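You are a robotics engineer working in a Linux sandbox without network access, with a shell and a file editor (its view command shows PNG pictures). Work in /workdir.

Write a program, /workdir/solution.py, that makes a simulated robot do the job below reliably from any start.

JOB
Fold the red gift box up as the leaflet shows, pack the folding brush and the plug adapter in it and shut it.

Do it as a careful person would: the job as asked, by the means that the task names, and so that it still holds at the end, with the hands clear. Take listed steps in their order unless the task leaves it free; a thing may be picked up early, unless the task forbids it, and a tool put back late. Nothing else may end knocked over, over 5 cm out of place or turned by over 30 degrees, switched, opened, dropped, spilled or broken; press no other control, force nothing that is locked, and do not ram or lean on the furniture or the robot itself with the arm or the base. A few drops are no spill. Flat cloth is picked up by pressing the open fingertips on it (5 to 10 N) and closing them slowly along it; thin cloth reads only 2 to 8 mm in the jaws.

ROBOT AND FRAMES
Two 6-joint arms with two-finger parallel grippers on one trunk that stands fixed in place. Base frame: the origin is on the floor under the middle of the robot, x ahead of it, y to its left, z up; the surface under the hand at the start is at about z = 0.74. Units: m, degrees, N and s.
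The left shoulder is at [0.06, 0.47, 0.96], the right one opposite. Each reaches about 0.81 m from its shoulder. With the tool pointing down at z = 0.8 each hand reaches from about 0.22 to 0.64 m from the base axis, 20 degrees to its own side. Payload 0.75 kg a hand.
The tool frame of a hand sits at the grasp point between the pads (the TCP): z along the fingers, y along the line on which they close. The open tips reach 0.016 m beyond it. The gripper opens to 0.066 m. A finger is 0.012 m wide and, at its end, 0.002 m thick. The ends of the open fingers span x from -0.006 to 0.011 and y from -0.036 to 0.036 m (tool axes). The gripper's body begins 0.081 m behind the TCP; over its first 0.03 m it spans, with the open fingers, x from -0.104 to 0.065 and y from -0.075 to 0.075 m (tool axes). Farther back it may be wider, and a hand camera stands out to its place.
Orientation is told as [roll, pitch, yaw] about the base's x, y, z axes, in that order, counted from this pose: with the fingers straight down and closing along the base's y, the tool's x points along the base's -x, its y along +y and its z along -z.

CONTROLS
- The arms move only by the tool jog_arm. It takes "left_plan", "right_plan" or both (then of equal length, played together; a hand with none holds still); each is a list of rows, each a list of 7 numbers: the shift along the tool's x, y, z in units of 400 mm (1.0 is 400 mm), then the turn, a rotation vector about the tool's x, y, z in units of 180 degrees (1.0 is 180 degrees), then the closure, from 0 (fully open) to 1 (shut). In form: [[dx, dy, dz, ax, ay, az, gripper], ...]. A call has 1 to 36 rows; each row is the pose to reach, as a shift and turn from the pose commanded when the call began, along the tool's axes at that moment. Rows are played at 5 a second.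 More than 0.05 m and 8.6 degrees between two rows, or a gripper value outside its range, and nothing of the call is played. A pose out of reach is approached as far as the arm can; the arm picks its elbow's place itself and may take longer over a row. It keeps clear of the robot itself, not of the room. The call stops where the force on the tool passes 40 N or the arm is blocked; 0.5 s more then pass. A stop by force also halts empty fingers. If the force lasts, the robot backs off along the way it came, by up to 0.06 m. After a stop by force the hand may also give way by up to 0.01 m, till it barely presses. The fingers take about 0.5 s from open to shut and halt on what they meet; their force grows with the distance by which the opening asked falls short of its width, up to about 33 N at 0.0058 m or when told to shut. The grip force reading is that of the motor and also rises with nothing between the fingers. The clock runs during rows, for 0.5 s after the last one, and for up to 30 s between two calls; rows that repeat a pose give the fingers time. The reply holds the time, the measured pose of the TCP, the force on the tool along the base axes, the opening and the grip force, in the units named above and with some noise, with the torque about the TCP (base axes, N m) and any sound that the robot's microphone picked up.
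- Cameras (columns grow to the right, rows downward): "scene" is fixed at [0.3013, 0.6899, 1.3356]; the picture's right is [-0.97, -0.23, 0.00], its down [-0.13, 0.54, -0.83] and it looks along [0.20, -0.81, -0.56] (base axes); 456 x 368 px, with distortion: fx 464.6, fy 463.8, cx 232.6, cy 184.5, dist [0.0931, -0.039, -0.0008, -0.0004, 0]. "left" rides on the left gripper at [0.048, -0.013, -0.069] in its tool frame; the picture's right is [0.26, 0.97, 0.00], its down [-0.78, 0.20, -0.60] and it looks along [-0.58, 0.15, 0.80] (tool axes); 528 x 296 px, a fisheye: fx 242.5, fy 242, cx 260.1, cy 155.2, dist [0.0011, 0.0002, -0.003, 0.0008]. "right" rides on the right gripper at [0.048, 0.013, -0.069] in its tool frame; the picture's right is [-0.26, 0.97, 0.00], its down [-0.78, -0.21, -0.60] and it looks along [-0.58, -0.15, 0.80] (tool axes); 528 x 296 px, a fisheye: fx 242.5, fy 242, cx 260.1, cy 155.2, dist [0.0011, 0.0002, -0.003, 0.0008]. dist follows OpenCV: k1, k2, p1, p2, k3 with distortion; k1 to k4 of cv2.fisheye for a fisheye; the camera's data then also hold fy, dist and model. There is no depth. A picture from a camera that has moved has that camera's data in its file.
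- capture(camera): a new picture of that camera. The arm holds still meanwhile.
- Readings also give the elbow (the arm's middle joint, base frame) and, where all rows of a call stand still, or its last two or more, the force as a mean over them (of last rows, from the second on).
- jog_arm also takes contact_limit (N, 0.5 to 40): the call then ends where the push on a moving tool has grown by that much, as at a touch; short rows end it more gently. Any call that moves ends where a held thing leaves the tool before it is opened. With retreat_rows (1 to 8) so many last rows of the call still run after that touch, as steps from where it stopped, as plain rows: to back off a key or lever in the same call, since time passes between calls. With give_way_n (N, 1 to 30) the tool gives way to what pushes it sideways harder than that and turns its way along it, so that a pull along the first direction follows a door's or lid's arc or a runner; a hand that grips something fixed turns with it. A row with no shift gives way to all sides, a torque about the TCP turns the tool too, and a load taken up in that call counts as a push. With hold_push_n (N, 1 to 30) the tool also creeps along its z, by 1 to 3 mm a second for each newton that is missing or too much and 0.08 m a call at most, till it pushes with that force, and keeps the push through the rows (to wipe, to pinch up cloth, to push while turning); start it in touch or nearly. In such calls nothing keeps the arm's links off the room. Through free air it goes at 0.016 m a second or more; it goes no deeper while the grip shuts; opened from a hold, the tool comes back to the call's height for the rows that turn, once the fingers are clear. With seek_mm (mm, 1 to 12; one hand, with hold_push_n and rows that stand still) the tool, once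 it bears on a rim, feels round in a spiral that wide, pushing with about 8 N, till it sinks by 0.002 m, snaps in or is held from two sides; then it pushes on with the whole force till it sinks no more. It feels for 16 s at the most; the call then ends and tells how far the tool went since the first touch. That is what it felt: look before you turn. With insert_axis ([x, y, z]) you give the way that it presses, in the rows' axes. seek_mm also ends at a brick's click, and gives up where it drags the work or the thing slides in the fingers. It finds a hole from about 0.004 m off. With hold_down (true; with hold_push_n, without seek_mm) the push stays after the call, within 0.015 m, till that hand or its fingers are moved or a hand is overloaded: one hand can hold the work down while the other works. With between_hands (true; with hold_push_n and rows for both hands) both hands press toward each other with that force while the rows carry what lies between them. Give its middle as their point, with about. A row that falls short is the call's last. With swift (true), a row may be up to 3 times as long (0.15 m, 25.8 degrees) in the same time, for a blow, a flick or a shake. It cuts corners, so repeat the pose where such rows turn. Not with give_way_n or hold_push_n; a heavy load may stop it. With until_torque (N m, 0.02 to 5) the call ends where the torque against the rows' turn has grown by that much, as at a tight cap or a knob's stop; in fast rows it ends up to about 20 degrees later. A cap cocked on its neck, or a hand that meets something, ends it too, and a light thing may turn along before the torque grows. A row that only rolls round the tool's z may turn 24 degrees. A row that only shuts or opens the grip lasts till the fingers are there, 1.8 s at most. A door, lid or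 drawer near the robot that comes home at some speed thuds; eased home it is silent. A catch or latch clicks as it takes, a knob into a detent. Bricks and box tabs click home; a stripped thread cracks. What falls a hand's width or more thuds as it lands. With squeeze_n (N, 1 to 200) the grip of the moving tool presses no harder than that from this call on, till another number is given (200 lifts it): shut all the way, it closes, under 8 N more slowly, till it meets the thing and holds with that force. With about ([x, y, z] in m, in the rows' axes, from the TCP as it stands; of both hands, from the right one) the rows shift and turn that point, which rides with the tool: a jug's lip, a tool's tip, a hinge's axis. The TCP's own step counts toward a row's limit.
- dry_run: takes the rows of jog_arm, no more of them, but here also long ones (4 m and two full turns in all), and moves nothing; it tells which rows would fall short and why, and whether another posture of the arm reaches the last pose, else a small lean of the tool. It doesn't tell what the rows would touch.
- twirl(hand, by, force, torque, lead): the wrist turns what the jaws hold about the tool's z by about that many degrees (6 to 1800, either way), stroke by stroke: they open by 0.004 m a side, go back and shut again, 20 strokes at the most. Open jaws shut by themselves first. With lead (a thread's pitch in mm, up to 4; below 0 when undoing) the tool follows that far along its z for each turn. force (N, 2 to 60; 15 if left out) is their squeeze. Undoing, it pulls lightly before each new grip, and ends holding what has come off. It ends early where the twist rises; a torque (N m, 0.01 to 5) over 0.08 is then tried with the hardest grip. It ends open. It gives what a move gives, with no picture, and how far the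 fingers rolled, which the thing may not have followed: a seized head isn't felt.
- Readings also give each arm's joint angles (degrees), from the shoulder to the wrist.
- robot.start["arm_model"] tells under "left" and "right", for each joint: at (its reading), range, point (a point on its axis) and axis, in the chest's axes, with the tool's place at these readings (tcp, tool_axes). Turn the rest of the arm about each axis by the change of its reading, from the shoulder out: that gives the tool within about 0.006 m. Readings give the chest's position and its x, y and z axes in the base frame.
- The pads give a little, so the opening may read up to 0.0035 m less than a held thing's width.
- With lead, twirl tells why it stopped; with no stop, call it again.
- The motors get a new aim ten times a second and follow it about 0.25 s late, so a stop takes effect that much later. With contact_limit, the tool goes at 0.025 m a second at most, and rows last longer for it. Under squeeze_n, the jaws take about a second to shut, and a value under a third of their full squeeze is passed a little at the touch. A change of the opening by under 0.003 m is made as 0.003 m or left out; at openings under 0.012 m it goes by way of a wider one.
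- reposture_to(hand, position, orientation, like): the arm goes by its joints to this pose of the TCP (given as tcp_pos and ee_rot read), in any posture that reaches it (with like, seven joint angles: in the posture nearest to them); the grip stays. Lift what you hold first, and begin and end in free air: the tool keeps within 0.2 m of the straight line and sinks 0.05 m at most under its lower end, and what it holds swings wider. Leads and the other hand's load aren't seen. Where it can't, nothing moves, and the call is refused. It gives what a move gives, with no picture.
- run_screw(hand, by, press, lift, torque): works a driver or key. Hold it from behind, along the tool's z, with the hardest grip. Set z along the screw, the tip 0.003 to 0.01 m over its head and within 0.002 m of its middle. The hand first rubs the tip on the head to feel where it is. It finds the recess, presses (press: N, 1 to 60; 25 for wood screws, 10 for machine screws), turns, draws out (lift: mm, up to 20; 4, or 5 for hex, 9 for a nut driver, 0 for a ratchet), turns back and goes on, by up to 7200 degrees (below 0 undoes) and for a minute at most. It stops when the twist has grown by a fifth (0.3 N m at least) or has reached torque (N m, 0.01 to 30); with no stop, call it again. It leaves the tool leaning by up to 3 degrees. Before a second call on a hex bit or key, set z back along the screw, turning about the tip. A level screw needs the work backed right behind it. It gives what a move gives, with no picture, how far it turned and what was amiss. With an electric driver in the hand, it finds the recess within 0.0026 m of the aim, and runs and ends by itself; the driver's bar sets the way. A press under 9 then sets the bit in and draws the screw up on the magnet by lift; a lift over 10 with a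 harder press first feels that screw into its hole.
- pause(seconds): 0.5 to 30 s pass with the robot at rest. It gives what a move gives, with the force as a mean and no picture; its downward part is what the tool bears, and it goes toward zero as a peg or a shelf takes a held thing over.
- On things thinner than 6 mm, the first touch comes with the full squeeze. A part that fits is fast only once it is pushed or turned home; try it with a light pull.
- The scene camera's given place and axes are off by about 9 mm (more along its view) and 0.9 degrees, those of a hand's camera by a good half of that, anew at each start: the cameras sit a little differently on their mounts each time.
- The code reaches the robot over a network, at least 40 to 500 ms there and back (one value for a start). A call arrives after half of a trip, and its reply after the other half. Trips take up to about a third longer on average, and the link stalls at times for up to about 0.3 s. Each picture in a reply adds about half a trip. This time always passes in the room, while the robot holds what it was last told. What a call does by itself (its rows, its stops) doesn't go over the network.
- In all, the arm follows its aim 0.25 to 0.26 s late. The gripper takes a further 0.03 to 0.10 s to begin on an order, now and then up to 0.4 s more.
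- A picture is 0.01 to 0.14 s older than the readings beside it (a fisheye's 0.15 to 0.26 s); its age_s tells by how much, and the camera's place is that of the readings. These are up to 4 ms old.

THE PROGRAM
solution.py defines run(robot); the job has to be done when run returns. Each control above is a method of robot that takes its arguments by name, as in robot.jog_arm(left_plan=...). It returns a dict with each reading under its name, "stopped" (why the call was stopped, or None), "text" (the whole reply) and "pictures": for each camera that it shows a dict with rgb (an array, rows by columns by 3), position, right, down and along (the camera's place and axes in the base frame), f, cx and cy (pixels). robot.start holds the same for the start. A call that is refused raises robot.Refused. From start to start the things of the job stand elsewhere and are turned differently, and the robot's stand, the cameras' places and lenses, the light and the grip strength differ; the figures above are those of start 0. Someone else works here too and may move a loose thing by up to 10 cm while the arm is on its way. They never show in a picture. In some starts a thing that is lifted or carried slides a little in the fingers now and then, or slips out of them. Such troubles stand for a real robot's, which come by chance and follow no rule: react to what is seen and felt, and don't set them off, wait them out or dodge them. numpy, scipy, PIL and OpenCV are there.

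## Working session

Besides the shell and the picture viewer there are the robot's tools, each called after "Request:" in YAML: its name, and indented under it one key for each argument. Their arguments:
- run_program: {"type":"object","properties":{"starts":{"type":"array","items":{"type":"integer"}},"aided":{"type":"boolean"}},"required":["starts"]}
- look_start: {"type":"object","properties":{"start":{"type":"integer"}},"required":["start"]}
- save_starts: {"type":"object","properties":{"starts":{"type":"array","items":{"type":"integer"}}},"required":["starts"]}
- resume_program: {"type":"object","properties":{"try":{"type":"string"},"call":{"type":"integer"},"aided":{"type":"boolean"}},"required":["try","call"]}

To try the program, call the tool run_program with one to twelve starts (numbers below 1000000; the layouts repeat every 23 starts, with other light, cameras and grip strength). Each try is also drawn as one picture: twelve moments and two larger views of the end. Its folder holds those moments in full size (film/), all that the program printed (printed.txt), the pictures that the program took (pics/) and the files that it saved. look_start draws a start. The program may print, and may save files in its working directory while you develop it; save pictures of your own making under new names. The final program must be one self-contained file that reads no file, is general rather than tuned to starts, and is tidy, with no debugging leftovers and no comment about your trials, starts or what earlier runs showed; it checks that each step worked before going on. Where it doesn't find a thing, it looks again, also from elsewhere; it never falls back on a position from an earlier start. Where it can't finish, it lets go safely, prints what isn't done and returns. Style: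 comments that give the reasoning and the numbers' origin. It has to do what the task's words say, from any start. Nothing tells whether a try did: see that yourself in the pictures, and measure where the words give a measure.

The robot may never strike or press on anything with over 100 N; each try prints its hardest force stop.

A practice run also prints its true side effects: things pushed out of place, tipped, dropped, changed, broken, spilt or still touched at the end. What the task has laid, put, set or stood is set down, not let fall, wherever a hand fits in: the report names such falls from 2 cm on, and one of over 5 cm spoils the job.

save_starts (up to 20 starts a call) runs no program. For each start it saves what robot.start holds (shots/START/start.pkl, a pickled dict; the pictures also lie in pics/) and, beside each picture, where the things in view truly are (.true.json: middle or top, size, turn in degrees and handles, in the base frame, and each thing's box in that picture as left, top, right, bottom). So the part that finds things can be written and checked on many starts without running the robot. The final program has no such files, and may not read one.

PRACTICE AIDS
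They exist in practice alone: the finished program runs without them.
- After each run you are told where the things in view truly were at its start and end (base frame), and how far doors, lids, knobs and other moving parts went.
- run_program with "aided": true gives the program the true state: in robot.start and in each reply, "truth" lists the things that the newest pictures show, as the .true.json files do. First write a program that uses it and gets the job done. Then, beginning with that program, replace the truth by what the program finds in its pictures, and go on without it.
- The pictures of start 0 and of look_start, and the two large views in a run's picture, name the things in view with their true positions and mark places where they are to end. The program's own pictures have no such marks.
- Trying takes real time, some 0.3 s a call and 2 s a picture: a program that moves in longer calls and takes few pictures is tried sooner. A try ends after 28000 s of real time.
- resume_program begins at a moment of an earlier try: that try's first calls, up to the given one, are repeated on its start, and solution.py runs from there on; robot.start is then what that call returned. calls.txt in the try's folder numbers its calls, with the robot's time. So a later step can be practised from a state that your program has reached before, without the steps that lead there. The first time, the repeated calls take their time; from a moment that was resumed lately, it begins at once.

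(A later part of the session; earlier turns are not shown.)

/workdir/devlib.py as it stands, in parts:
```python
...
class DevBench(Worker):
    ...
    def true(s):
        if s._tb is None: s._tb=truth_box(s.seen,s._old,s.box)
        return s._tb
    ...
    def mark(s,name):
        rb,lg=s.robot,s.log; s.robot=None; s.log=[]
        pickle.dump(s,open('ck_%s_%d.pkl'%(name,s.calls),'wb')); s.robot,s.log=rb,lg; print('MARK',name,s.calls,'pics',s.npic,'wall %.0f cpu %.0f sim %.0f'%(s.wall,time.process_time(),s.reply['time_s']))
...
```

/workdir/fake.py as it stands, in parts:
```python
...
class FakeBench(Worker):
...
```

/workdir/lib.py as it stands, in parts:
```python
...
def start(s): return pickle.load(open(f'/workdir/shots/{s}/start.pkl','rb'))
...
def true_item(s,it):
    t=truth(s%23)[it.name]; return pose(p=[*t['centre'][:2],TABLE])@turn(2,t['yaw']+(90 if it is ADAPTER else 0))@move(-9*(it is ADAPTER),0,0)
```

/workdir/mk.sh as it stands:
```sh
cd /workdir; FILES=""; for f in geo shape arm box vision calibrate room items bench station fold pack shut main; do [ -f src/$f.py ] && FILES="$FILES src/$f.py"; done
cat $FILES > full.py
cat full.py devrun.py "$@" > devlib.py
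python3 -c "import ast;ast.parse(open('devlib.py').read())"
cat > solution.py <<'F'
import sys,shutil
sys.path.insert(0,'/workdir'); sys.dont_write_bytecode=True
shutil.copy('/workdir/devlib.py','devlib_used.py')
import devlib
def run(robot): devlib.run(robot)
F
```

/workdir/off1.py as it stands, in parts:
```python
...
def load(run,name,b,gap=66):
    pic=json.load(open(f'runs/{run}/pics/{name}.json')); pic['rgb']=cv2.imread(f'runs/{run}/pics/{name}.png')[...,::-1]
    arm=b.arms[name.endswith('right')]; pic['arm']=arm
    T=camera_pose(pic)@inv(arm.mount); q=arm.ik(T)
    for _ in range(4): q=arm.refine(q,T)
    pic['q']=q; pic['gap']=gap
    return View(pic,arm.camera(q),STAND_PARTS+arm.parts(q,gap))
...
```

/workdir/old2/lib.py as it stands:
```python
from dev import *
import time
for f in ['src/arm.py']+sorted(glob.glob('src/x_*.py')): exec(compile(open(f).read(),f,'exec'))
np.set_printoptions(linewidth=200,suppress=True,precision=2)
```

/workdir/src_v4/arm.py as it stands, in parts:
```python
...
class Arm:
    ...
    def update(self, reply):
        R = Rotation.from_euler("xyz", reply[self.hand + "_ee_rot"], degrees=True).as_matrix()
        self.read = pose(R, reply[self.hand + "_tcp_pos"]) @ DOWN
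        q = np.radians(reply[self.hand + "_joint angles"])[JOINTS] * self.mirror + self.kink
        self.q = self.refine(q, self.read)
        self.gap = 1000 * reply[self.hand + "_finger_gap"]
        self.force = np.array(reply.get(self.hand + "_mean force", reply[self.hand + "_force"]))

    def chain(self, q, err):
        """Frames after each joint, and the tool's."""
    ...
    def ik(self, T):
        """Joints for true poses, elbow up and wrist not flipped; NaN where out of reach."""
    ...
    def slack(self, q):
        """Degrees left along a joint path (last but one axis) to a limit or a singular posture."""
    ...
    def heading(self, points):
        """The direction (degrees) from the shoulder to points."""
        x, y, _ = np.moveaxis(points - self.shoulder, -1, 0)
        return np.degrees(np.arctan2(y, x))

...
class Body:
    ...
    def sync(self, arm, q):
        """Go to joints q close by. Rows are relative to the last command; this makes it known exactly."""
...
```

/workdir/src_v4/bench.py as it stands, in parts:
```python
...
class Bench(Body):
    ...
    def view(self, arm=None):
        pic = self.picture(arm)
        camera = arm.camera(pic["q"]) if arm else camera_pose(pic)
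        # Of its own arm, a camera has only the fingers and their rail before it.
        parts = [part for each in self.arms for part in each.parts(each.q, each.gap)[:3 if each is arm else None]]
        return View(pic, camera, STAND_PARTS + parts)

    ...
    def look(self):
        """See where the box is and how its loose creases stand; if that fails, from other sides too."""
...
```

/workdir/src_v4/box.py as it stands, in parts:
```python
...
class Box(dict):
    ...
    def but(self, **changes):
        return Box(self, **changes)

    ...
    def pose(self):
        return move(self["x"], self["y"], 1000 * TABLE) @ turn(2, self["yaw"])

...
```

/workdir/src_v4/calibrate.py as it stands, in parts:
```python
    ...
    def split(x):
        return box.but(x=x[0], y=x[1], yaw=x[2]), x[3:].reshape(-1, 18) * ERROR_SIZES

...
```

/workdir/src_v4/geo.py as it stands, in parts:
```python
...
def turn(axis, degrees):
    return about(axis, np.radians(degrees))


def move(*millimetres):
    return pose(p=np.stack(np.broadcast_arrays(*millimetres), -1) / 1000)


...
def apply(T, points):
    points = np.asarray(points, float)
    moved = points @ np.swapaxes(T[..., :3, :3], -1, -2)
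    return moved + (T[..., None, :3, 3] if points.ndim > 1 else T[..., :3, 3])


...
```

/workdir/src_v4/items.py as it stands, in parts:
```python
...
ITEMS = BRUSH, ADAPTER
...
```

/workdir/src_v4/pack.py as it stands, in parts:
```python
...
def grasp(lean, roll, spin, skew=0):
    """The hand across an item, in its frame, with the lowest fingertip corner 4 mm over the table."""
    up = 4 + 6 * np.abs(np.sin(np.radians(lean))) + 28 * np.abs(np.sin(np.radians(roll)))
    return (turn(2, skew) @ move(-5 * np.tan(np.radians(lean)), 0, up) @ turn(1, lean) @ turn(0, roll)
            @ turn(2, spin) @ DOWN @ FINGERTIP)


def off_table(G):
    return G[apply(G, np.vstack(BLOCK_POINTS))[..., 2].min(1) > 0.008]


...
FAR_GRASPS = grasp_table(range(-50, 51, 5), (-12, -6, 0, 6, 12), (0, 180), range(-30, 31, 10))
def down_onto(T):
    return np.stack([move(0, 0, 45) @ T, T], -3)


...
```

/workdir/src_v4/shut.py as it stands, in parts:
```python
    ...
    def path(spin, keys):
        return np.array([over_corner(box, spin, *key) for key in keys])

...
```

View /workdir/seq.png

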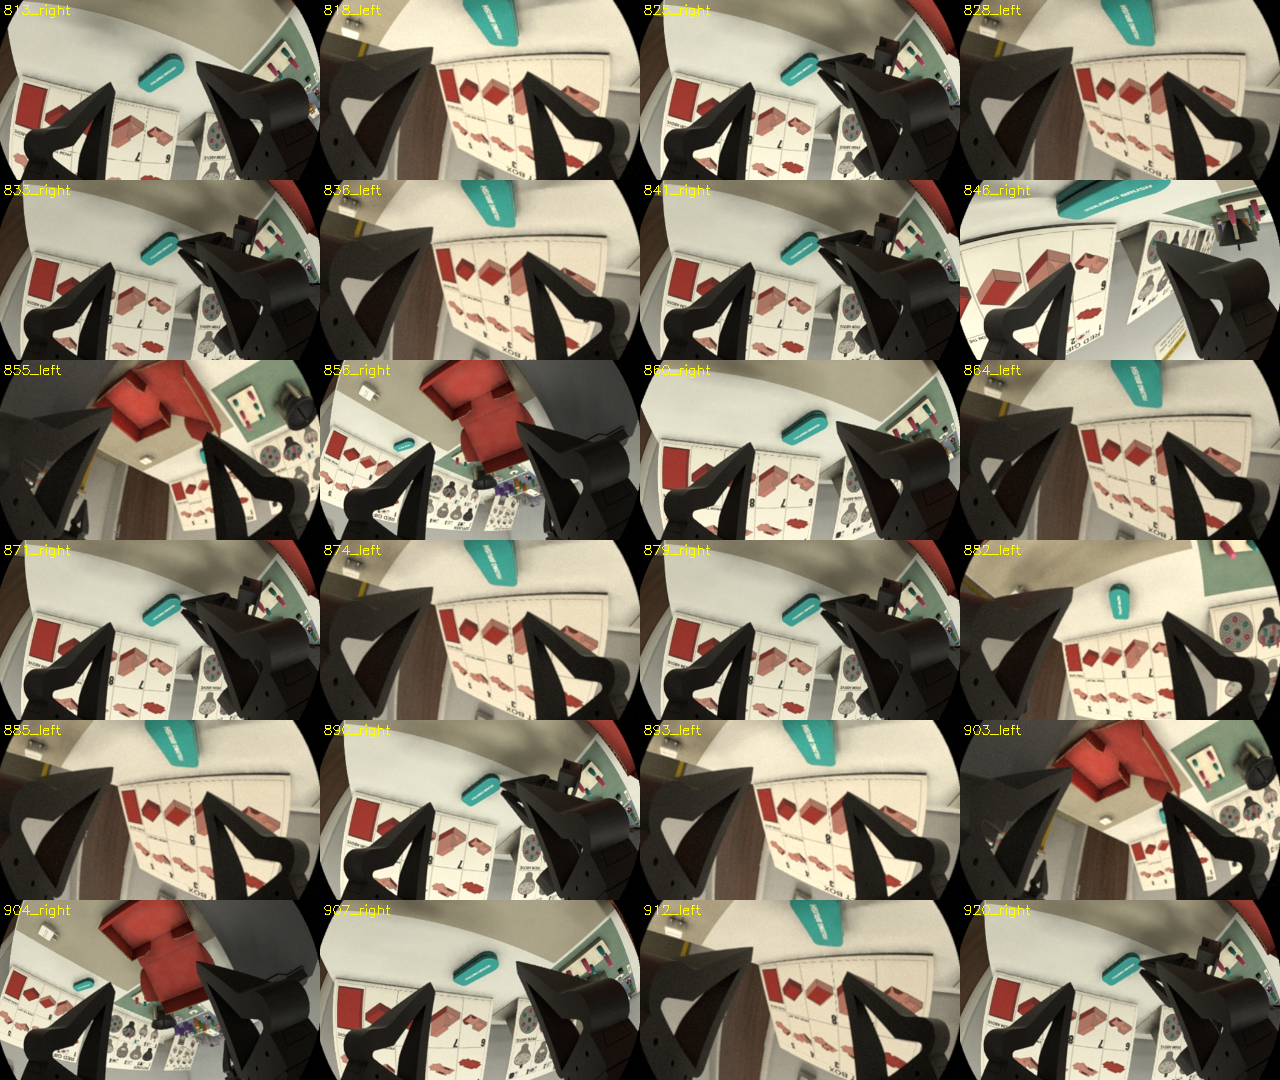

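```bash
cd /workdir; cat src/items.py | head -60; cat src/shape.py; cat > exp.py <<'E'
import json
OPT=json.load(open('/workdir/opt.json'))
def truth_item(b,name):
    for t in b.seen:
        if t['name']==name: return t
_drag=drag
def drag(b,item,arm,G,path):
    print('DRAG',arm.hand,'G',np.round(G[:3,3]*1000),'z',np.round(G[:3,2]*10),'y',np.round(G[:3,1]*10),'path',path[0][:3,3]*1000,path[-1][:3,3]*1000)
    b.mark('drag')
    _tg=b.together
    def tg(*a,**k):
        _tg(*a,**k); t=truth_item(b,item.name)
        P=apply(arm.now,np.array([[3,s*arm.gap/2,16] for s in(1,-1)])/1000)*1000
        print('   ',b.calls,'tips',P[0],P[1],'off',(arm.now-arm.goal)[:3,3]*1000,'F',arm.force,'item',t and (np.array(t['centre'])*1000,t['yaw']))
    b.together=tg
    try: _drag(b,item,arm,G,path)
    finally: del b.together
    b.ndrag=getattr(b,'ndrag',0)+1
    if b.ndrag>=2: raise RuntimeError('enough')
def body(b,resumed):
    b.failures=0; chain(b,resumed,9)
E
sh mk.sh exp.py
```

```text
# ---------------------------------------------------------- seeing the items
# An item's frame stands on the table under the middle of its body, x along it. It is found by
# its colour and by probes: pairs of places on either side of an edge, of which the inner one
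# must be lighter or greener (sign 1), darker (-1) or just different (0).

GLARE = np.log(255)               # brightness of an overexposed patch, which hides edges
CONTRAST = 0.15                   # a step that counts as a clear edge
Item = namedtuple("Item", "name size reach quarters channel coloured probes least")


def tealness(view):
    return np.maximum(greenness(view) - 0.2, 0)


def paleness(view):
    """The weakest colour's share of the strongest: over 0.75 on white in any cast, under 0.5 on card and brush."""
    return (view.rgb.min(2) + 10) / (view.rgb.max(2) + 10)


def face_probes(middle, u, v, sign, share=0.8):
    """Probes (place, way out, face's normal, sign) round a face with half sides u and v."""
    normal = unit(np.cross(u, v))
    return [(middle + k * a + t * b, k * unit(a), normal, sign)
            for a, b in ((u, v), (v, u)) for k in (1, -1)
            for t in np.linspace(-share, share, 2 + int(np.linalg.norm(b) / 8))]


def probe_table(*groups):
    """The probes' columns, and which of them belong to each group."""
    numbers = np.repeat(range(len(groups)), [len(group) for group in groups])
    return [np.array(column, float) for column in zip(*sum(groups, []))] + [np.eye(len(groups))[numbers]]


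def adapter(size, prongs, printed):
    """Its top is lighter than all around it. Its prongs and two lines of print tell which way it lies."""
    u, v, w = np.diag(size) / 2
    faces = (u, v), (v, -u), (-u, -v), (-v, u)
    groups = [face_probes(2 * w, u, v, 1),
              [probe for out, along in faces for probe in face_probes(out + w, along, w, 0, 0.6)],
              [(w + x * X + k * (prongs + 2 * j * Y), k * j * Y, Z, 0)
               for x, k, j in product((29, 33, 37), (-1, 1), (-1, 1))],
              [(2 * w + (7 * k, y, 0), 1.5 * k * X, Z, -2) for y in range(-12, 13, 3) for k in (-1, 1)]]
    return Item("plug adapter", size, 41, range(4), brightness, lambda view: paleness(view) > 0.6,
                probe_table(*groups[:3 + printed]), 0.52)


# Sizes in mm from the pictures; `reach` is along x, prongs included; `quarters` are the turns to
# tell apart; `least` is a score between what the item gets and what other things do.
ADAPTER = adapter((45.5, 37.5, 22), 9 * Y, True)
BRUSH = Item("folding brush", (96, 41, 20), 48, range(1), tealness, lambda view: tealness(view) > 0.1,
             probe_table(face_probes(20 * Z, 47.5 * X, 19.5 * Y, 1, 0.6)), 0.38)
ITEMS = BRUSH, ADAPTER
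# How each lies at first, and how else after a fall: upside down, which hardly changes the brush, or on a side.
KINDS = {BRUSH.name: [BRUSH],
         ADAPTER.name: [ADAPTER, adapter((45.5, 37.5, 22), 9 * Y, False), adapter((45.5, 22, 37.5), 9 * Z, False)]}


def item_points(item, T):


# ---------------------------------------------------------- the hand's shape
# In the tool frame, in mm, from the robot's data and its outline in the scene camera.
# The fingers are pyramids that end at z = 16. The blocks (lowest and highest corner) are
# the rail, the motor and the two camera brackets.

BLOCKS = np.array([[(-32, -76, -100), (30, 76, -71)], [(-40, -28, -230), (28, 28, -100)],
                   [(-115, -24, -135), (-40, 24, -95)], [(30, -24, -92), (62, 24, -70)]], float)
FINGERTIP = move(-3, 0, -16)      # from the middle of the fingers' ends to the TCP
STAND = 0.18, 0.845               # the robot keeps its hands out of x and z both below these


def lattice(low, high, step):
    """Points (m) on the edges of a block (mm)."""
    ticks = [np.linspace(a, b, int(np.ceil((b - a) / step)) + 1) for a, b in zip(low, high)]
    grid = np.stack(np.meshgrid(*ticks), -1).reshape(-1, 3)
    return grid[((grid == low) | (grid == high)).sum(1) >= 2] / 1000


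BLOCK_POINTS = [lattice(*block, 20) for block in BLOCKS]
STAND_PARTS = [lattice((0, y, 760), (160, y + 100, 820), 40) for y in range(-500, 500, 100)]
LINK_POINTS = lattice((-35, -35, 0), (35, 35, 300), 35)


def hand_parts(gap):
    """Points that span the two fingers and the blocks."""
    back = np.array([0, 22, 44, 66, 87.0])
    w = np.minimum(back, 66)
    finger = np.vstack([np.c_[3 - 0.05 * w + side * (6 + 0.33 * w), gap / 2 + outer * (2 + 0.38 * w), 16 - back]
                        for side in (1, -1) for outer in (0, 1)]) / 1000
    return [finger, finger * (1, -1, 1), *BLOCK_POINTS]


def hand_points(gap):
    return np.vstack(hand_parts(gap))


def block(a, b, c):
    """Distance from a block, given how far a point lies outside of it along each axis."""
    outside = np.sqrt(np.maximum(a, 0) ** 2 + np.maximum(b, 0) ** 2 + np.maximum(c, 0) ** 2)
    return outside + np.minimum(np.maximum(np.maximum(a, b), c), 0)


def hand_distance(T, gap, points):
    """Least distance (mm, below 0 inside) of the points from the hand, for each of its poses."""
    x, y, z = np.moveaxis(apply(inv(T), points).astype(np.float32) * 1000, -1, 0)
    w, y = np.clip(16 - z, 0, 66), np.abs(y)
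    out = y - np.asarray(gap)[..., None] / 2
    d = block(0.95 * (np.abs(x - 3 + 0.05 * w) - 6 - 0.33 * w), np.maximum(-out, 0.93 * (out - 2 - 0.38 * w)),
              np.maximum(z - 16, -71 - z))
    for (x0, _, z0), (x1, y1, z1) in BLOCKS:
        d = np.minimum(d, block(np.maximum(x0 - x, x - x1), y - y1, np.maximum(z0 - z, z - z1)))
    return d.min(-1, initial=999)
```

Request:
run_program:
  starts: [552000]
  aided: true

```text
start 552000: the program ran to its end; ended at 1572 s after 760 calls; force stops 0; side effects: none; picture: runs/133_start552000/film.png
truly, at the start (base frame, m): red gift box middle [0.3, -0.108, 0.741], turned -17.0 degrees; folding brush middle [0.602, 0.066, 0.75], turned 158.0 degrees; red gift box inside top [0.3, -0.107, 0.743], turned -17.0 degrees; plug adapter middle [0.5, -0.222, 0.751], turned -4.0 degrees; lamp lens middle [0.437, 0.635, 0.753], turned -90.0 degrees; small roller middle [0.437, 0.759, 0.771], turned -90.0 degrees; heat dial middle [0.437, 0.696, 0.748], turned -50.0 degrees; medium roller middle [0.509, 0.634, 0.771], turned -90.0 degrees; small roller middle [0.509, 0.696, 0.771], turned -90.0 degrees; medium roller middle [0.509, 0.759, 0.771], turned -90.0 degrees; air baffle middle [0.47, 0.535, 0.752], turned -90.0 degrees; large roller middle [0.581, 0.634, 0.771], turned -90.0 degrees; large roller middle [0.581, 0.696, 0.771], turned -90.0 degrees; pin tub middle [0.427, 0.842, 0.757], turned -90.0 degrees; red gift box right front ear middle [0.388, -0.231, 0.741], turned to -0.0 degrees (shut 90.0, open 0.0); small roller middle [0.581, 0.759, 0.771], turned -90.0 degrees
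truly, at the end (base frame, m): red gift box middle [0.291, -0.032, 0.741], turned -11.0 degrees; folding brush middle [0.296, 0.01, 0.753], turned -12.0 degrees; red gift box inside top [0.292, -0.03, 0.743], turned -11.0 degrees; plug adapter middle [0.27, -0.043, 0.754], turned -102.0 degrees; red gift box lid flap middle [0.328, 0.161, 0.887], turned to 54.8 degrees (shut 90.0, open 0.0); red gift box left lid wing middle [0.228, 0.125, 0.839], turned to 76.2 degrees (shut 90.0, open 0.0); red gift box wall top middle [0.28, -0.094, 0.799], turned to 80.2 degrees (shut 90.0, open 0.0); red gift box lid middle [0.32, 0.119, 0.822], turned to 0.3 degrees (shut 90.0, open 0.0); red gift box front wall middle [0.279, -0.097, 0.77], turned to 89.6 degrees (shut 90.0, open 0.0); red gift box inner wall middle [0.28, -0.09, 0.772], turned to 99.0 degrees (shut 90.0, open 0.0); red gift box left side middle [0.201, -0.015, 0.77], turned to 88.7 degrees (shut 90.0, open 0.0); red gift box right lid wing middle [0.41, 0.091, 0.839], turned to 72.7 degrees (shut 90.0, open 0.0); red gift box left back ear middle [0.242, 0.043, 0.771], turned to 87.3 degrees (shut 90.0, open 0.0); red gift box right side middle [0.381, -0.049, 0.77], turned to 90.1 degrees (shut 90.0, open 0.0); red gift box back wall middle [0.308, 0.054, 0.761], turned to 42.4 degrees (shut 90.0, open 0.0); red gift box right back ear middle [0.365, 0.02, 0.77], turned to 87.5 degrees (shut 90.0, open 0.0)
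truly, parts that move: red gift box right front ear turns from 90 (shut) to 0 (open) degrees: -0 at the start, -45.4 to 149.9 on the way, 89.6 at the end; red gift box front wall turns from 90 (shut) to 0 (open) degrees: -0 at the start, -0 to 90.5 on the way, 89.6 at the end; red gift box wall top turns from 90 (shut) to 0 (open) degrees: -0 at the start, -0.1 to 98.4 on the way, 80.2 at the end; red gift box left front ear turns from 90 (shut) to 0 (open) degrees: -0 at the start, -33 to 149.9 on the way, 89.6 at the end; red gift box inner wall turns from 90 (shut) to 0 (open) degrees: -0 at the start, -0.1 to 108 on the way, 99 at the end; red gift box left side turns from 90 (shut) to 0 (open) degrees: -0 at the start, -0 to 149.9 on the way, 88.7 at the end; red gift box back wall turns from 90 (shut) to 0 (open) degrees: -0 at the start, -2.6 to 90.1 on the way, 42.4 at the end; red gift box left lid wing turns from 90 (shut) to 0 (open) degrees: 0 at the start, 0 to 136 on the way, 76.2 at the end
```

```bash
cd /workdir; cp full.py solution.py; awk '/^== 8/{f=1} f' runs/133_start552000/dev.txt | cut -c1-220 | head -50
```

```text
== 8 pack the brush and the adapter
   find fold 0.83 [600.1  70.2]
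   find fold 0.92 [598.4  70.1]
708   grip l off 2,-3,1 tips 290.6,173.1,8.1 283.5,135.4,8.3 F 2,-1,2 gap 38.4 (291 -32 -10.8) back~42 flap~55 RW=73 LW~76
   find fold 0.76 [565.2 101.5]
714 station L 
   find fold 0.93 [564.6 102.3]
720   grip l off -0,1,-2 tips 248.1,203.6,3.2 239.2,166.0,3.2 F -5,2,3 gap 38.6 (291 -32 -11.0) back=42 flap~55 RW=73 LW~76
   find fold 0.62 [296.  12.]
733 look 0.001 0.001 (293 -28 -10.6) back=41 lid=4 flap=55 RW=73 LW=76 | err 1 4 0.2 lid+4 RFE-4
   find plug 0.75 [ 502.2 -227.2]
736 station R 
   find plug 0.80 [ 501.5 -228.1]
742   grip r off -0,-0,-2 tips 224.8,-156.2,1.9 261.4,-150.6,2.0 F -1,-1,3 gap 37.0 (291 -32 -10.8) back=42 flap=55 RW=73 LW=76
   find fold 0.49 [295.1  11.7]
   find plug 0.79 [263.3 -36.2]
760 look 0.002 0.002 (293 -28 -10.7) back=41 lid=4 flap=55 RW=73 LW=76 | err 1 4 0.2 lid+4 RFE-4
MARK s9 760 pics 138 wall 862 cpu 49 sim 1571
```

```bash
cd /workdir; d=runs/132_start552000; python - <<'E'
import glob,os
d='runs/132_start552000'
caps=[l.split()[0] for l in open(d+'/calls.txt') if 'capture' in l]
P=sorted([os.path.basename(p)[:-4] for p in glob.glob(d+'/pics/*.png') if not os.path.basename(p).startswith('000')],key=lambda p:int(p.split('_')[0]))
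print(len(caps),len(P)); print([(p,c) for p,c in zip(P,caps) if 744<int(p.split('_')[0])<780])
E
ls runs/133_start552000/*.pkl; cp runs/133_start552000/ck_s8_*.pkl resume.pkl; cat >> exp.py <<'E'
def body(b,resumed):
    for a in b.arms: a.update(b.robot.start); a.closure=0.0; a.aim=a.q; a.busy=False
    for a in b.arms: b.sync(a,a.q)
    b.seen=b.robot.start.get('truth',b.seen); b._tb=None
    v=[b.view(a) for a in b.arms]
    b.box=b.box.but(**{k:b.true[k] for k in ('x','y','yaw')}); b.look()
    b.failures=0; chain(b,True,9)
E
sh mk.sh exp.py
```

```text
195 195
[('745_left', '684'), ('746_right', '685'), ('749_left', '688'), ('752_left', '691'), ('757_left', '696'), ('758_right', '697'), ('761_left', '700'), ('765_left', '703'), ('772_right', '710'), ('777_right', '715')]
runs/133_start552000/ck_s0_108.pkl
runs/133_start552000/ck_s1_266.pkl
runs/133_start552000/ck_s2_304.pkl
runs/133_start552000/ck_s3_404.pkl
runs/133_start552000/ck_s4_422.pkl
runs/133_start552000/ck_s5_481.pkl
runs/133_start552000/ck_s6_481.pkl
runs/133_start552000/ck_s7_615.pkl
runs/133_start552000/ck_s8_699.pkl
runs/133_start552000/ck_s9_760.pkl
runs/133_start552000/log.pkl
```

Request:
resume_program:
  try: "132_start552000"
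  call: 697
  aided: true

```text
start 552000: the program ran to its end; ended at 1509 s after 26 calls; force stops 0; side effects: none; picture: runs/134_start552000/film.png
truly, at the start (base frame, m): red gift box middle [0.3, -0.108, 0.741], turned -17.0 degrees; folding brush middle [0.602, 0.066, 0.75], turned 158.0 degrees; red gift box inside top [0.3, -0.107, 0.743], turned -17.0 degrees; plug adapter middle [0.5, -0.222, 0.751], turned -4.0 degrees; lamp lens middle [0.437, 0.635, 0.753], turned -90.0 degrees; small roller middle [0.437, 0.759, 0.771], turned -90.0 degrees; heat dial middle [0.437, 0.696, 0.748], turned -50.0 degrees; medium roller middle [0.509, 0.634, 0.771], turned -90.0 degrees; small roller middle [0.509, 0.696, 0.771], turned -90.0 degrees; medium roller middle [0.509, 0.759, 0.771], turned -90.0 degrees; air baffle middle [0.47, 0.535, 0.752], turned -90.0 degrees; large roller middle [0.581, 0.634, 0.771], turned -90.0 degrees; large roller middle [0.581, 0.696, 0.771], turned -90.0 degrees; pin tub middle [0.427, 0.842, 0.757], turned -90.0 degrees; red gift box right front ear middle [0.388, -0.231, 0.741], turned to -0.0 degrees (shut 90.0, open 0.0); small roller middle [0.581, 0.759, 0.771], turned -90.0 degrees
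truly, at the end (base frame, m): red gift box middle [0.292, -0.032, 0.741], turned -11.0 degrees; folding brush middle [0.641, -0.02, 0.75], turned 157.0 degrees; plug adapter middle [0.5, -0.222, 0.751], turned -4.0 degrees; red gift box right lid wing middle [0.41, 0.09, 0.839], turned to 72.6 degrees (shut 90.0, open 0.0); red gift box right side middle [0.382, -0.049, 0.77], turned to 89.7 degrees (shut 90.0, open 0.0); long finger middle [0.515, 0.195, 0.766], turned -90.0 degrees; red gift box right back ear middle [0.365, 0.02, 0.77], turned to 87.5 degrees (shut 90.0, open 0.0); short finger middle [0.465, 0.195, 0.76], turned -90.0 degrees; short finger middle [0.515, 0.245, 0.76], turned -90.0 degrees; long finger middle [0.465, 0.245, 0.766], turned -90.0 degrees; red gift box back wall middle [0.308, 0.054, 0.761], turned to 42.8 degrees (shut 90.0, open 0.0); red gift box lid middle [0.32, 0.118, 0.822], turned to 0.4 degrees (shut 90.0, open 0.0); red gift box wall top middle [0.281, -0.095, 0.799], turned to 80.6 degrees (shut 90.0, open 0.0); gift box leaflet middle [0.846, -0.12, 0.873], turned -90.0 degrees; red gift box lid flap middle [0.328, 0.159, 0.888], turned to 54.9 degrees (shut 90.0, open 0.0); red gift box front wall middle [0.28, -0.098, 0.77], turned to 89.6 degrees (shut 90.0, open 0.0)
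truly, parts that move: red gift box right front ear turns from 90 (shut) to 0 (open) degrees: -0 at the start, -39.5 to 150.6 on the way, 89.6 at the end; red gift box front wall turns from 90 (shut) to 0 (open) degrees: -0 at the start, -0 to 90.5 on the way, 89.6 at the end; red gift box wall top turns from 90 (shut) to 0 (open) degrees: -0 at the start, -0.1 to 98.4 on the way, 80.6 at the end; red gift box left front ear turns from 90 (shut) to 0 (open) degrees: -0 at the start, -34.6 to 149.6 on the way, 89.6 at the end; red gift box inner wall turns from 90 (shut) to 0 (open) degrees: -0 at the start, -0.1 to 108.9 on the way, 98.6 at the end; red gift box left side turns from 90 (shut) to 0 (open) degrees: -0 at the start, -0 to 150.3 on the way, 89.6 at the end; red gift box back wall turns from 90 (shut) to 0 (open) degrees: -0 at the start, -1.8 to 90.1 on the way, 42.8 at the end; red gift box left lid wing turns from 90 (shut) to 0 (open) degrees: 0 at the start, 0 to 125.1 on the way, 72.4 at the end
```

```bash
cd /workdir; cp full.py solution.py; cat runs/134_start552000/dev.txt | cut -c1-220 | head -50
```

```text
705 look 0.001 0.001 (293 -29 -10.3) back=41 lid=5 flap=55 RW=73 LW=76 | err 1 4 0.2 RFE-4 lid+4
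== 8 pack the brush and the adapter
   find fold 0.75 [638.8 -15.6]
DRAG left G [38. -5. 37.] z [-7.  4. -6.] y [-5. -9.  0.] path [638.8 -15.6 740. ] [610.7 -25.9 740. ]
MARK drag 708 pics 130 wall 814 cpu 2 sim 1481
    709 tips [637.5  15.9 810.4] [585.2 -24.4 810.4] off [-0.8  0.3  0.8] F [-6.9  4.9  3.1] item (array([641., -20., 750.]), 157.0)
   find fold 0.90 [637.4 -14.5]
    712 tips [616.8   0.8 765.7] [604.5  -8.7 765.6] off [-0.2 -0.5  1. ] F [-7.3  4.4  3.4] item (array([641., -20., 750.]), 157.0)
    713 tips [614.8  -1.1 764. ] [602.4 -10.5 764.1] off [-2.  -2.3 -0.4] F [-4.9  2.9  9.5] item (array([641., -20., 750.]), 157.0)
    714 tips [570.2 -15.9 744.4] [557.3 -25.  744.6] off [-19.5  -5.8 -19.7] F [ 7.4 -6.1 -3.9] item (array([641., -20., 750.]), 157.0)
    715 tips [588.  -12.5 807.4] [575.6 -22.  807.4] off [-2.2 -2.4 -2.2] F [ 5.7 -3.8 -4.2] item (array([641., -20., 750.]), 157.0)
   find fold 0.73 [637.8 -17.7]
DRAG left G [-38.   5.  37.] z [ 7. -4. -6.] y [5. 9. 0.] path [637.8 -17.7 740. ] [607.8 -17.7 740. ]
MARK drag 718 pics 132 wall 821 cpu 2 sim 1498
    719 tips [642.2  18.5 810.2] [590.1 -21.9 810.1] off [4.9 4.9 0.5] F [-8.3  6.1  3. ] item (array([641., -20., 750.]), 157.0)
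   find fold 0.90 [637.3 -15. ]
    722 tips [620.5   4.3 764.6] [608.1  -5.4 764.6] off [3.5 3.4 0. ] F [-6.9  3.9  3.9] item (array([641., -20., 750.]), 157.0)
    723 tips [619.1   3.1 764. ] [606.5  -6.5 764.1] off [ 2.1  2.3 -0.6] F [0.3 0.4 8.9] item (array([641., -20., 750.]), 157.0)
    724 tips [569.4  -7.  744.2] [556.3 -16.4 744.5] off [-17.5  -5.2 -19.8] F [ 7.2 -5.  -3.3] item (array([641., -20., 750.]), 157.0)
    725 tips [584.4  -3.9 809.8] [571.8 -13.4 809.7] off [-3.  -1.9  0.2] F [ 6.  -4.8 -3.9] item (array([641., -20., 750.]), 157.0)
Traceback (most recent call last):
  File "/workdir/devlib.py", line 2624, in run
    try: body(b,robot.start['time_s']>0.5)
         ~~~~^^^^^^^^^^^^^^^^^^^^^^^^^^^^^
  File "/workdir/devlib.py", line 2654, in body
    b.failures=0; chain(b,True,9)
                  ~~~~~^^^^^^^^^^
  File "/workdir/devlib.py", line 2619, in chain
    print('==',k,what); b.persist(step,names,done); b.stage=k+1; b.mark('s%d'%(k+1))
                        ~~~~~~~~~^^^^^^^^^^^^^^^^^
  File "/workdir/devlib.py", line 1627, in persist
    step(self, todo)
    ~~~~^^^^^^^^^^^^
  File "/workdir/devlib.py", line 2286, in pack_item
    fetch(bench, item, fitting)
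    ~~~~~^^^^^^^^^^^^^^^^^^^^^^
  File "/workdir/devlib.py", line 2236, in fetch
    return means(bench, item, *plan)
  File "/workdir/devlib.py", line 2645, in drag
    if b.ndrag>=2: raise RuntimeError('enough')
                   ^^^^^^^^^^^^^^^^^^^^^^^^^^^^
RuntimeError: enough
```

```bash
cd /workdir; cat fake.py | head -70; sed -n 60,127p src/items.py
```

```text
# kinematic stand-in: perfect tracking, no physics, no pictures
from lib import *
import traceback
CUR=[None]
class Rb:
    def __init__(s,st): s.start=st
class FakeBench(Worker):
    def __init__(s,n):
        super().__init__(Rb(start(n))); CUR[0]=s; s.n=n; s.box=box_true(truth(n)); s.items={it.name:true_item(n,it) for it in ITEMS}; s.out=[]; s.rows=0; s.shifts=0
        s.edge=EDGE[n]/1000; x0=.452 if n in(1,3,4,5,6,14,15,17,19,20,22) else .404; y0=s.edge+.51
        H=np.zeros(CELLS.shape[:2]); x,y=CELLS[...,0]-x0,CELLS[...,1]-y0
        H[(x>.048)&(x<.2)&(y>.016)&(y<.11)]=.055; H[(x>.072)&(y>.14)]=.12; s.standing=standing_points(H); s.reply={'text':'click','stopped':None,'time_s':1}; s.low=(99,99)
    def together(s,tracks,hold=0,**o):
        for arm,J,gap,push in tracks:
            if np.isnan(J).any(): raise Trouble('NaN')
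            if gap is not None: arm.gap=float(np.ravel(gap)[-1]); arm.closure=closure_for(arm.gap)
            s.low=(min(s.low[0],arm.slack(np.array(J))),min(s.low[1],arm.off_stand(np.array(J),arm.gap).min()))
            arm.q=arm.aim=J[-1]
        s.rows+=len(J)+hold
    def sync(s,arm,q): pass
    def view(s,arm=None): return None
    def look(s): s.overview(); s.loose={}
    def glance(s,arm,*a,**k): pass
    def anchor(s,*a): pass
    def expect(s,**k):
        f=sys._getframe(1)
        if f.f_code.co_name=='stroke' and 'top' in f.f_locals: k={n:s.box[n]+25 for n in k}
        super().expect(**k)
    def note_item(s,it,*a): return it
    def grip(s,arm,T,sq,push=0,least=4):
        f=sys._getframe(1); n=f.f_code.co_name; s.go(arm,T)
        arm.gap=f.f_locals['span']+f.f_locals['inset'] if n=='stand_up' and least!=4 else dict(press_home=8.6,take=39,crease_lid=9).get(n,2.2); arm.closure=1
        if n=='press_home': s.clicks+=2
        return arm.gap
    def shift_box(s,goal,sc):
        super().shift_box(goal,sc); s.shifts+=1; s.out.append('(%.0f,%.0f,%.0f)'%(s.box['x'],s.box['y'],s.box['yaw']))
    def station(s,*a):
        r=super().station(*a); s.out.append(r[0].hand[0].upper()); return r
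    def park(s,arm): s.out.append('p'); super().park(arm)
def find_item(it,v,al,*e): return CUR[0].items[it.name].copy(),1
_f=slide
def slide(b,it,*a):
    b.out.append('~'+it.name[0]); r=_f(b,it,*a); b.out.append('%.0f,%.0f~'%tuple(b.items[it.name][:2,3]*1000)); return r
_d=drag
def drag(b,it,*a):
    b.out.append('DRAG'); _d(b,it,*a); b.out.append('%.0f,%.0f~'%tuple(b.items[it.name][:2,3]*1000))
import lib; lib.find_item=find_item; lib.slide=slide; lib.drag=drag
EDGE=[-352,-252,-352,-300,-252,-304,-252,-300,-352,-304,-400,-304,-304,-352,-304,-252,-352,-252,-404,-352,-252,-300,-252]
if __name__=='__main__':
  for n in map(int,sys.argv[1:]):
    b=FakeBench(n); t=time.time(); b.overview()
    for name,step,names,done in stages(b):
        b.out.append('|'+step.__name__[:1]+step.__name__.split('_')[1][:2])
        try:
            while todo:=[k for k in names if not done(k)]: step(b,todo); b.look()
        except Trouble as e: b.out.append('FAIL %s @%s'%(e,'/'.join(f.name for f in traceback.extract_tb(e.__traceback__)[1:]))); break
        if b.low[0]<1 or b.low[1]<0: b.out.append('LOW%.0f/%.0f'%b.low)
        b.low=(99,99)
    print(n,'%ds'%(time.time()-t),'shifts',b.shifts,'rows',b.rows,''.join(b.out),flush=True)
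def item_points(item, T):
    """Points on the item's top."""
    back, half = -item.size[0] / 2, item.size[1] / 2
    corners = np.array([(back, -half), (item.reach, -half), (item.reach, half), (back, half)])
    return apply(T, face(corners) + (item.size[2] - CARD / 2) / 1000 * Z)


def nearness(view, points):
    """A picture counts by how large things appear in it."""
    return (0.3 / np.linalg.norm(points - view.camera[:3, 3], axis=-1)) ** 2


def item_scores(item, views, images, T, width):
    """How well the item fits at each pose (0 to 1), with probes that reach `width` mm to either side."""
    place, way, normal, sign, groups = item.probes
    inner, outer = (apply(T, (place + k * width * way) / 1000) for k in (-1, 1))
    total, weights = 0, 0
    for view, image in zip(views, images):
        inside, outside = view.at(image, inner), view.at(image, outer)
        step = np.tanh(np.where(sign, sign * (inside - outside), np.abs(inside - outside)) / CONTRAST)
        facing = np.maximum(unit(apply(inv(T), view.camera[:3, 3])) @ normal.T, 0)
        weight = np.isfinite(step) * facing * nearness(view, T[:, None, :3, 3])
        weight[np.minimum(inside, outside) > GLARE] *= 0.3
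        total, weights = total + np.nan_to_num(weight * step), weights + weight
    # Every group of probes has to fit, so they are joined by their geometric mean.
    return np.exp(np.log(np.maximum(total @ groups / ((weights + 0.05) @ groups), 0.02)).mean(1))


def likely_poses(item, views, images, allowed):
    """The allowed places where, seen from above, there is most of a step on all sides of the item's top."""
    rows, columns = np.nonzero(allowed)
    tops = np.float32([view.at(image, CELLS + item.size[2] / 1000 * Z) for view, image in zip(views, images)])
    near = np.float32([nearness(view, CELLS[rows, columns]) for view in views])
    slopes = np.stack(np.gradient(tops, axis=(1, 2)), -1)
    best, yaws = np.zeros(CELLS.shape[:2], np.float32), np.zeros(CELLS.shape[:2])
    for yaw in range(0, 180, 15):
        R, sides = turn(2, yaw)[:2, :2], []
        for axis in (0, 1):
            steps = np.tanh(2 * slopes @ np.float32(R[:, axis]) / CONTRAST)
            for k in (1, -1):
                places = [k * R[:, axis] * item.size[axis] + t * R[:, 1 - axis] * item.size[1 - axis]
                          for t in (-0.6, 0, 0.6)]
                side = np.mean([np.roll(steps, -np.round(p / 2000 / CELL).astype(int), (1, 2))[:, rows, columns]
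                                for p in places], 0)
                sides.append(-k * np.nansum(near * side, 0) / (np.sum(near * np.isfinite(side), 0) + 0.3))
        score = np.mean(sides, 0) + np.min(sides, 0)
        better = score > best[rows, columns]
        best[rows[better], columns[better]], yaws[rows[better], columns[better]] = score[better], yaw
    peaks = np.nonzero((best == cv2.dilate(best, np.ones((9, 9)))) & (best > 0))
    return (pose(p=CELLS[peaks]) @ turn(2, yaws[peaks]))[np.argsort(-best[peaks])[:5]]


def find_item(item, views, allowed, *expected):
    """The item's best pose, on the allowed cells or about where it is expected, and its score."""
    images, colours = ([np.float32(measure(view)) for view in views] for measure in (item.channel, item.coloured))
    x, y, yaw = np.array(list(product(range(-2, 3), repeat=3))).T
    found = [(0, np.eye(4))]
    for T, quarter in product([*likely_poses(item, views, images, allowed), *expected], item.quarters):
        T = T @ turn(2, 90 * quarter)
        for shift, angle, width in ((3, 10, 3), (1.5, 4, 2.5), (0.7, 1.5, 2)):
            tried = T @ move(shift * x, shift * y, 0) @ turn(2, angle * yaw)
            scores = item_scores(item, views, images, tried, width)
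            T = tried[scores.argmax()]
        top = apply(T, np.c_[x * item.size[0] / 6, y * item.size[1] / 6, 0 * x + item.size[2]][None, ::5] / 1000)
        shares = np.array([view.at(colour, top) for view, colour in zip(views, colours)])
        found.append((scores.max() * min(1.5 * np.nansum(shares) / (np.isfinite(shares).sum() + 1), 1), T))
    score, T = max(found, key=lambda pair: pair[0])
    return T, score
```

```bash
cd /workdir; cat > t.py <<'E'
from fake import *
def gr(item,leans,rolls,skews,alongs):
    L=np.array(list(product(leans,rolls,(0,180),skews,alongs))).T
    return off_table(move(L[4]*item.size[0],0*L[4],0*L[4])@grasp(*L[:4]))
sets={'now':lambda it:FAR_GRASPS,
 'along':lambda it:gr(it,range(-55,56,5),(-12,0,12),range(-30,31,10),(0,-.3,.3)),
 'along45':lambda it:gr(it,range(-55,56,5),(-12,0,12),range(-45,46,15),(0,-.3,.3))}
rng=np.random.default_rng(0); b=FakeBench(0)
res={}; far=[]
G={(k,it.name):f(it) for k,f in sets.items() for it in ITEMS}
def ok(T,g):
    for arm in b.arms:
        farther=turn(2,arm.heading(T[:3,3]))[:3,0]*.005
        j,s=(arm.ik(down_onto(S@g)) for S in (T,pose(p=farther)@T))
        if ((arm.slack(j)>3)&(arm.slack(s)>3)).any(): return True
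    return False
for n in range(23):
  for it in ITEMS:
    T0=true_item(n,it)
    for _ in range(30):
        a=rng.uniform(0,360); r=rng.uniform(.04,.1); T=pose(p=turn(2,a)[:3,0]*r)@T0
        d=min(np.linalg.norm((T[:3,3]-arm.shoulder)[:2]) for arm in b.arms)
        o=[True]*3 if d<.64 else [ok(T,G[k,it.name]) for k in sets]
        res.setdefault(it.name,[]).append(o+[d<.75,d<.77,np.hypot(*T[:2,3])])
for k,v in res.items():
    v=np.array(v,float); print(k,'fail',(1-v[:,:5].mean(0)).round(3)*100,'within .68 of axis',(1-v[v[:,5]<.68,:5].mean(0)).round(3)*100)
E
time python t.py
```

```text
folding brush fail [15.7  8.6  3.9  2.5  0.9] within .68 of axis [9.8 3.9 1.3 1.  0. ]
plug adapter fail [7.8 6.8 4.1 1.6 0.4] within .68 of axis [1.9 1.2 0.5 0.2 0. ]
real	0m11.107s
user	0m11.036s
sys	0m0.152s
```

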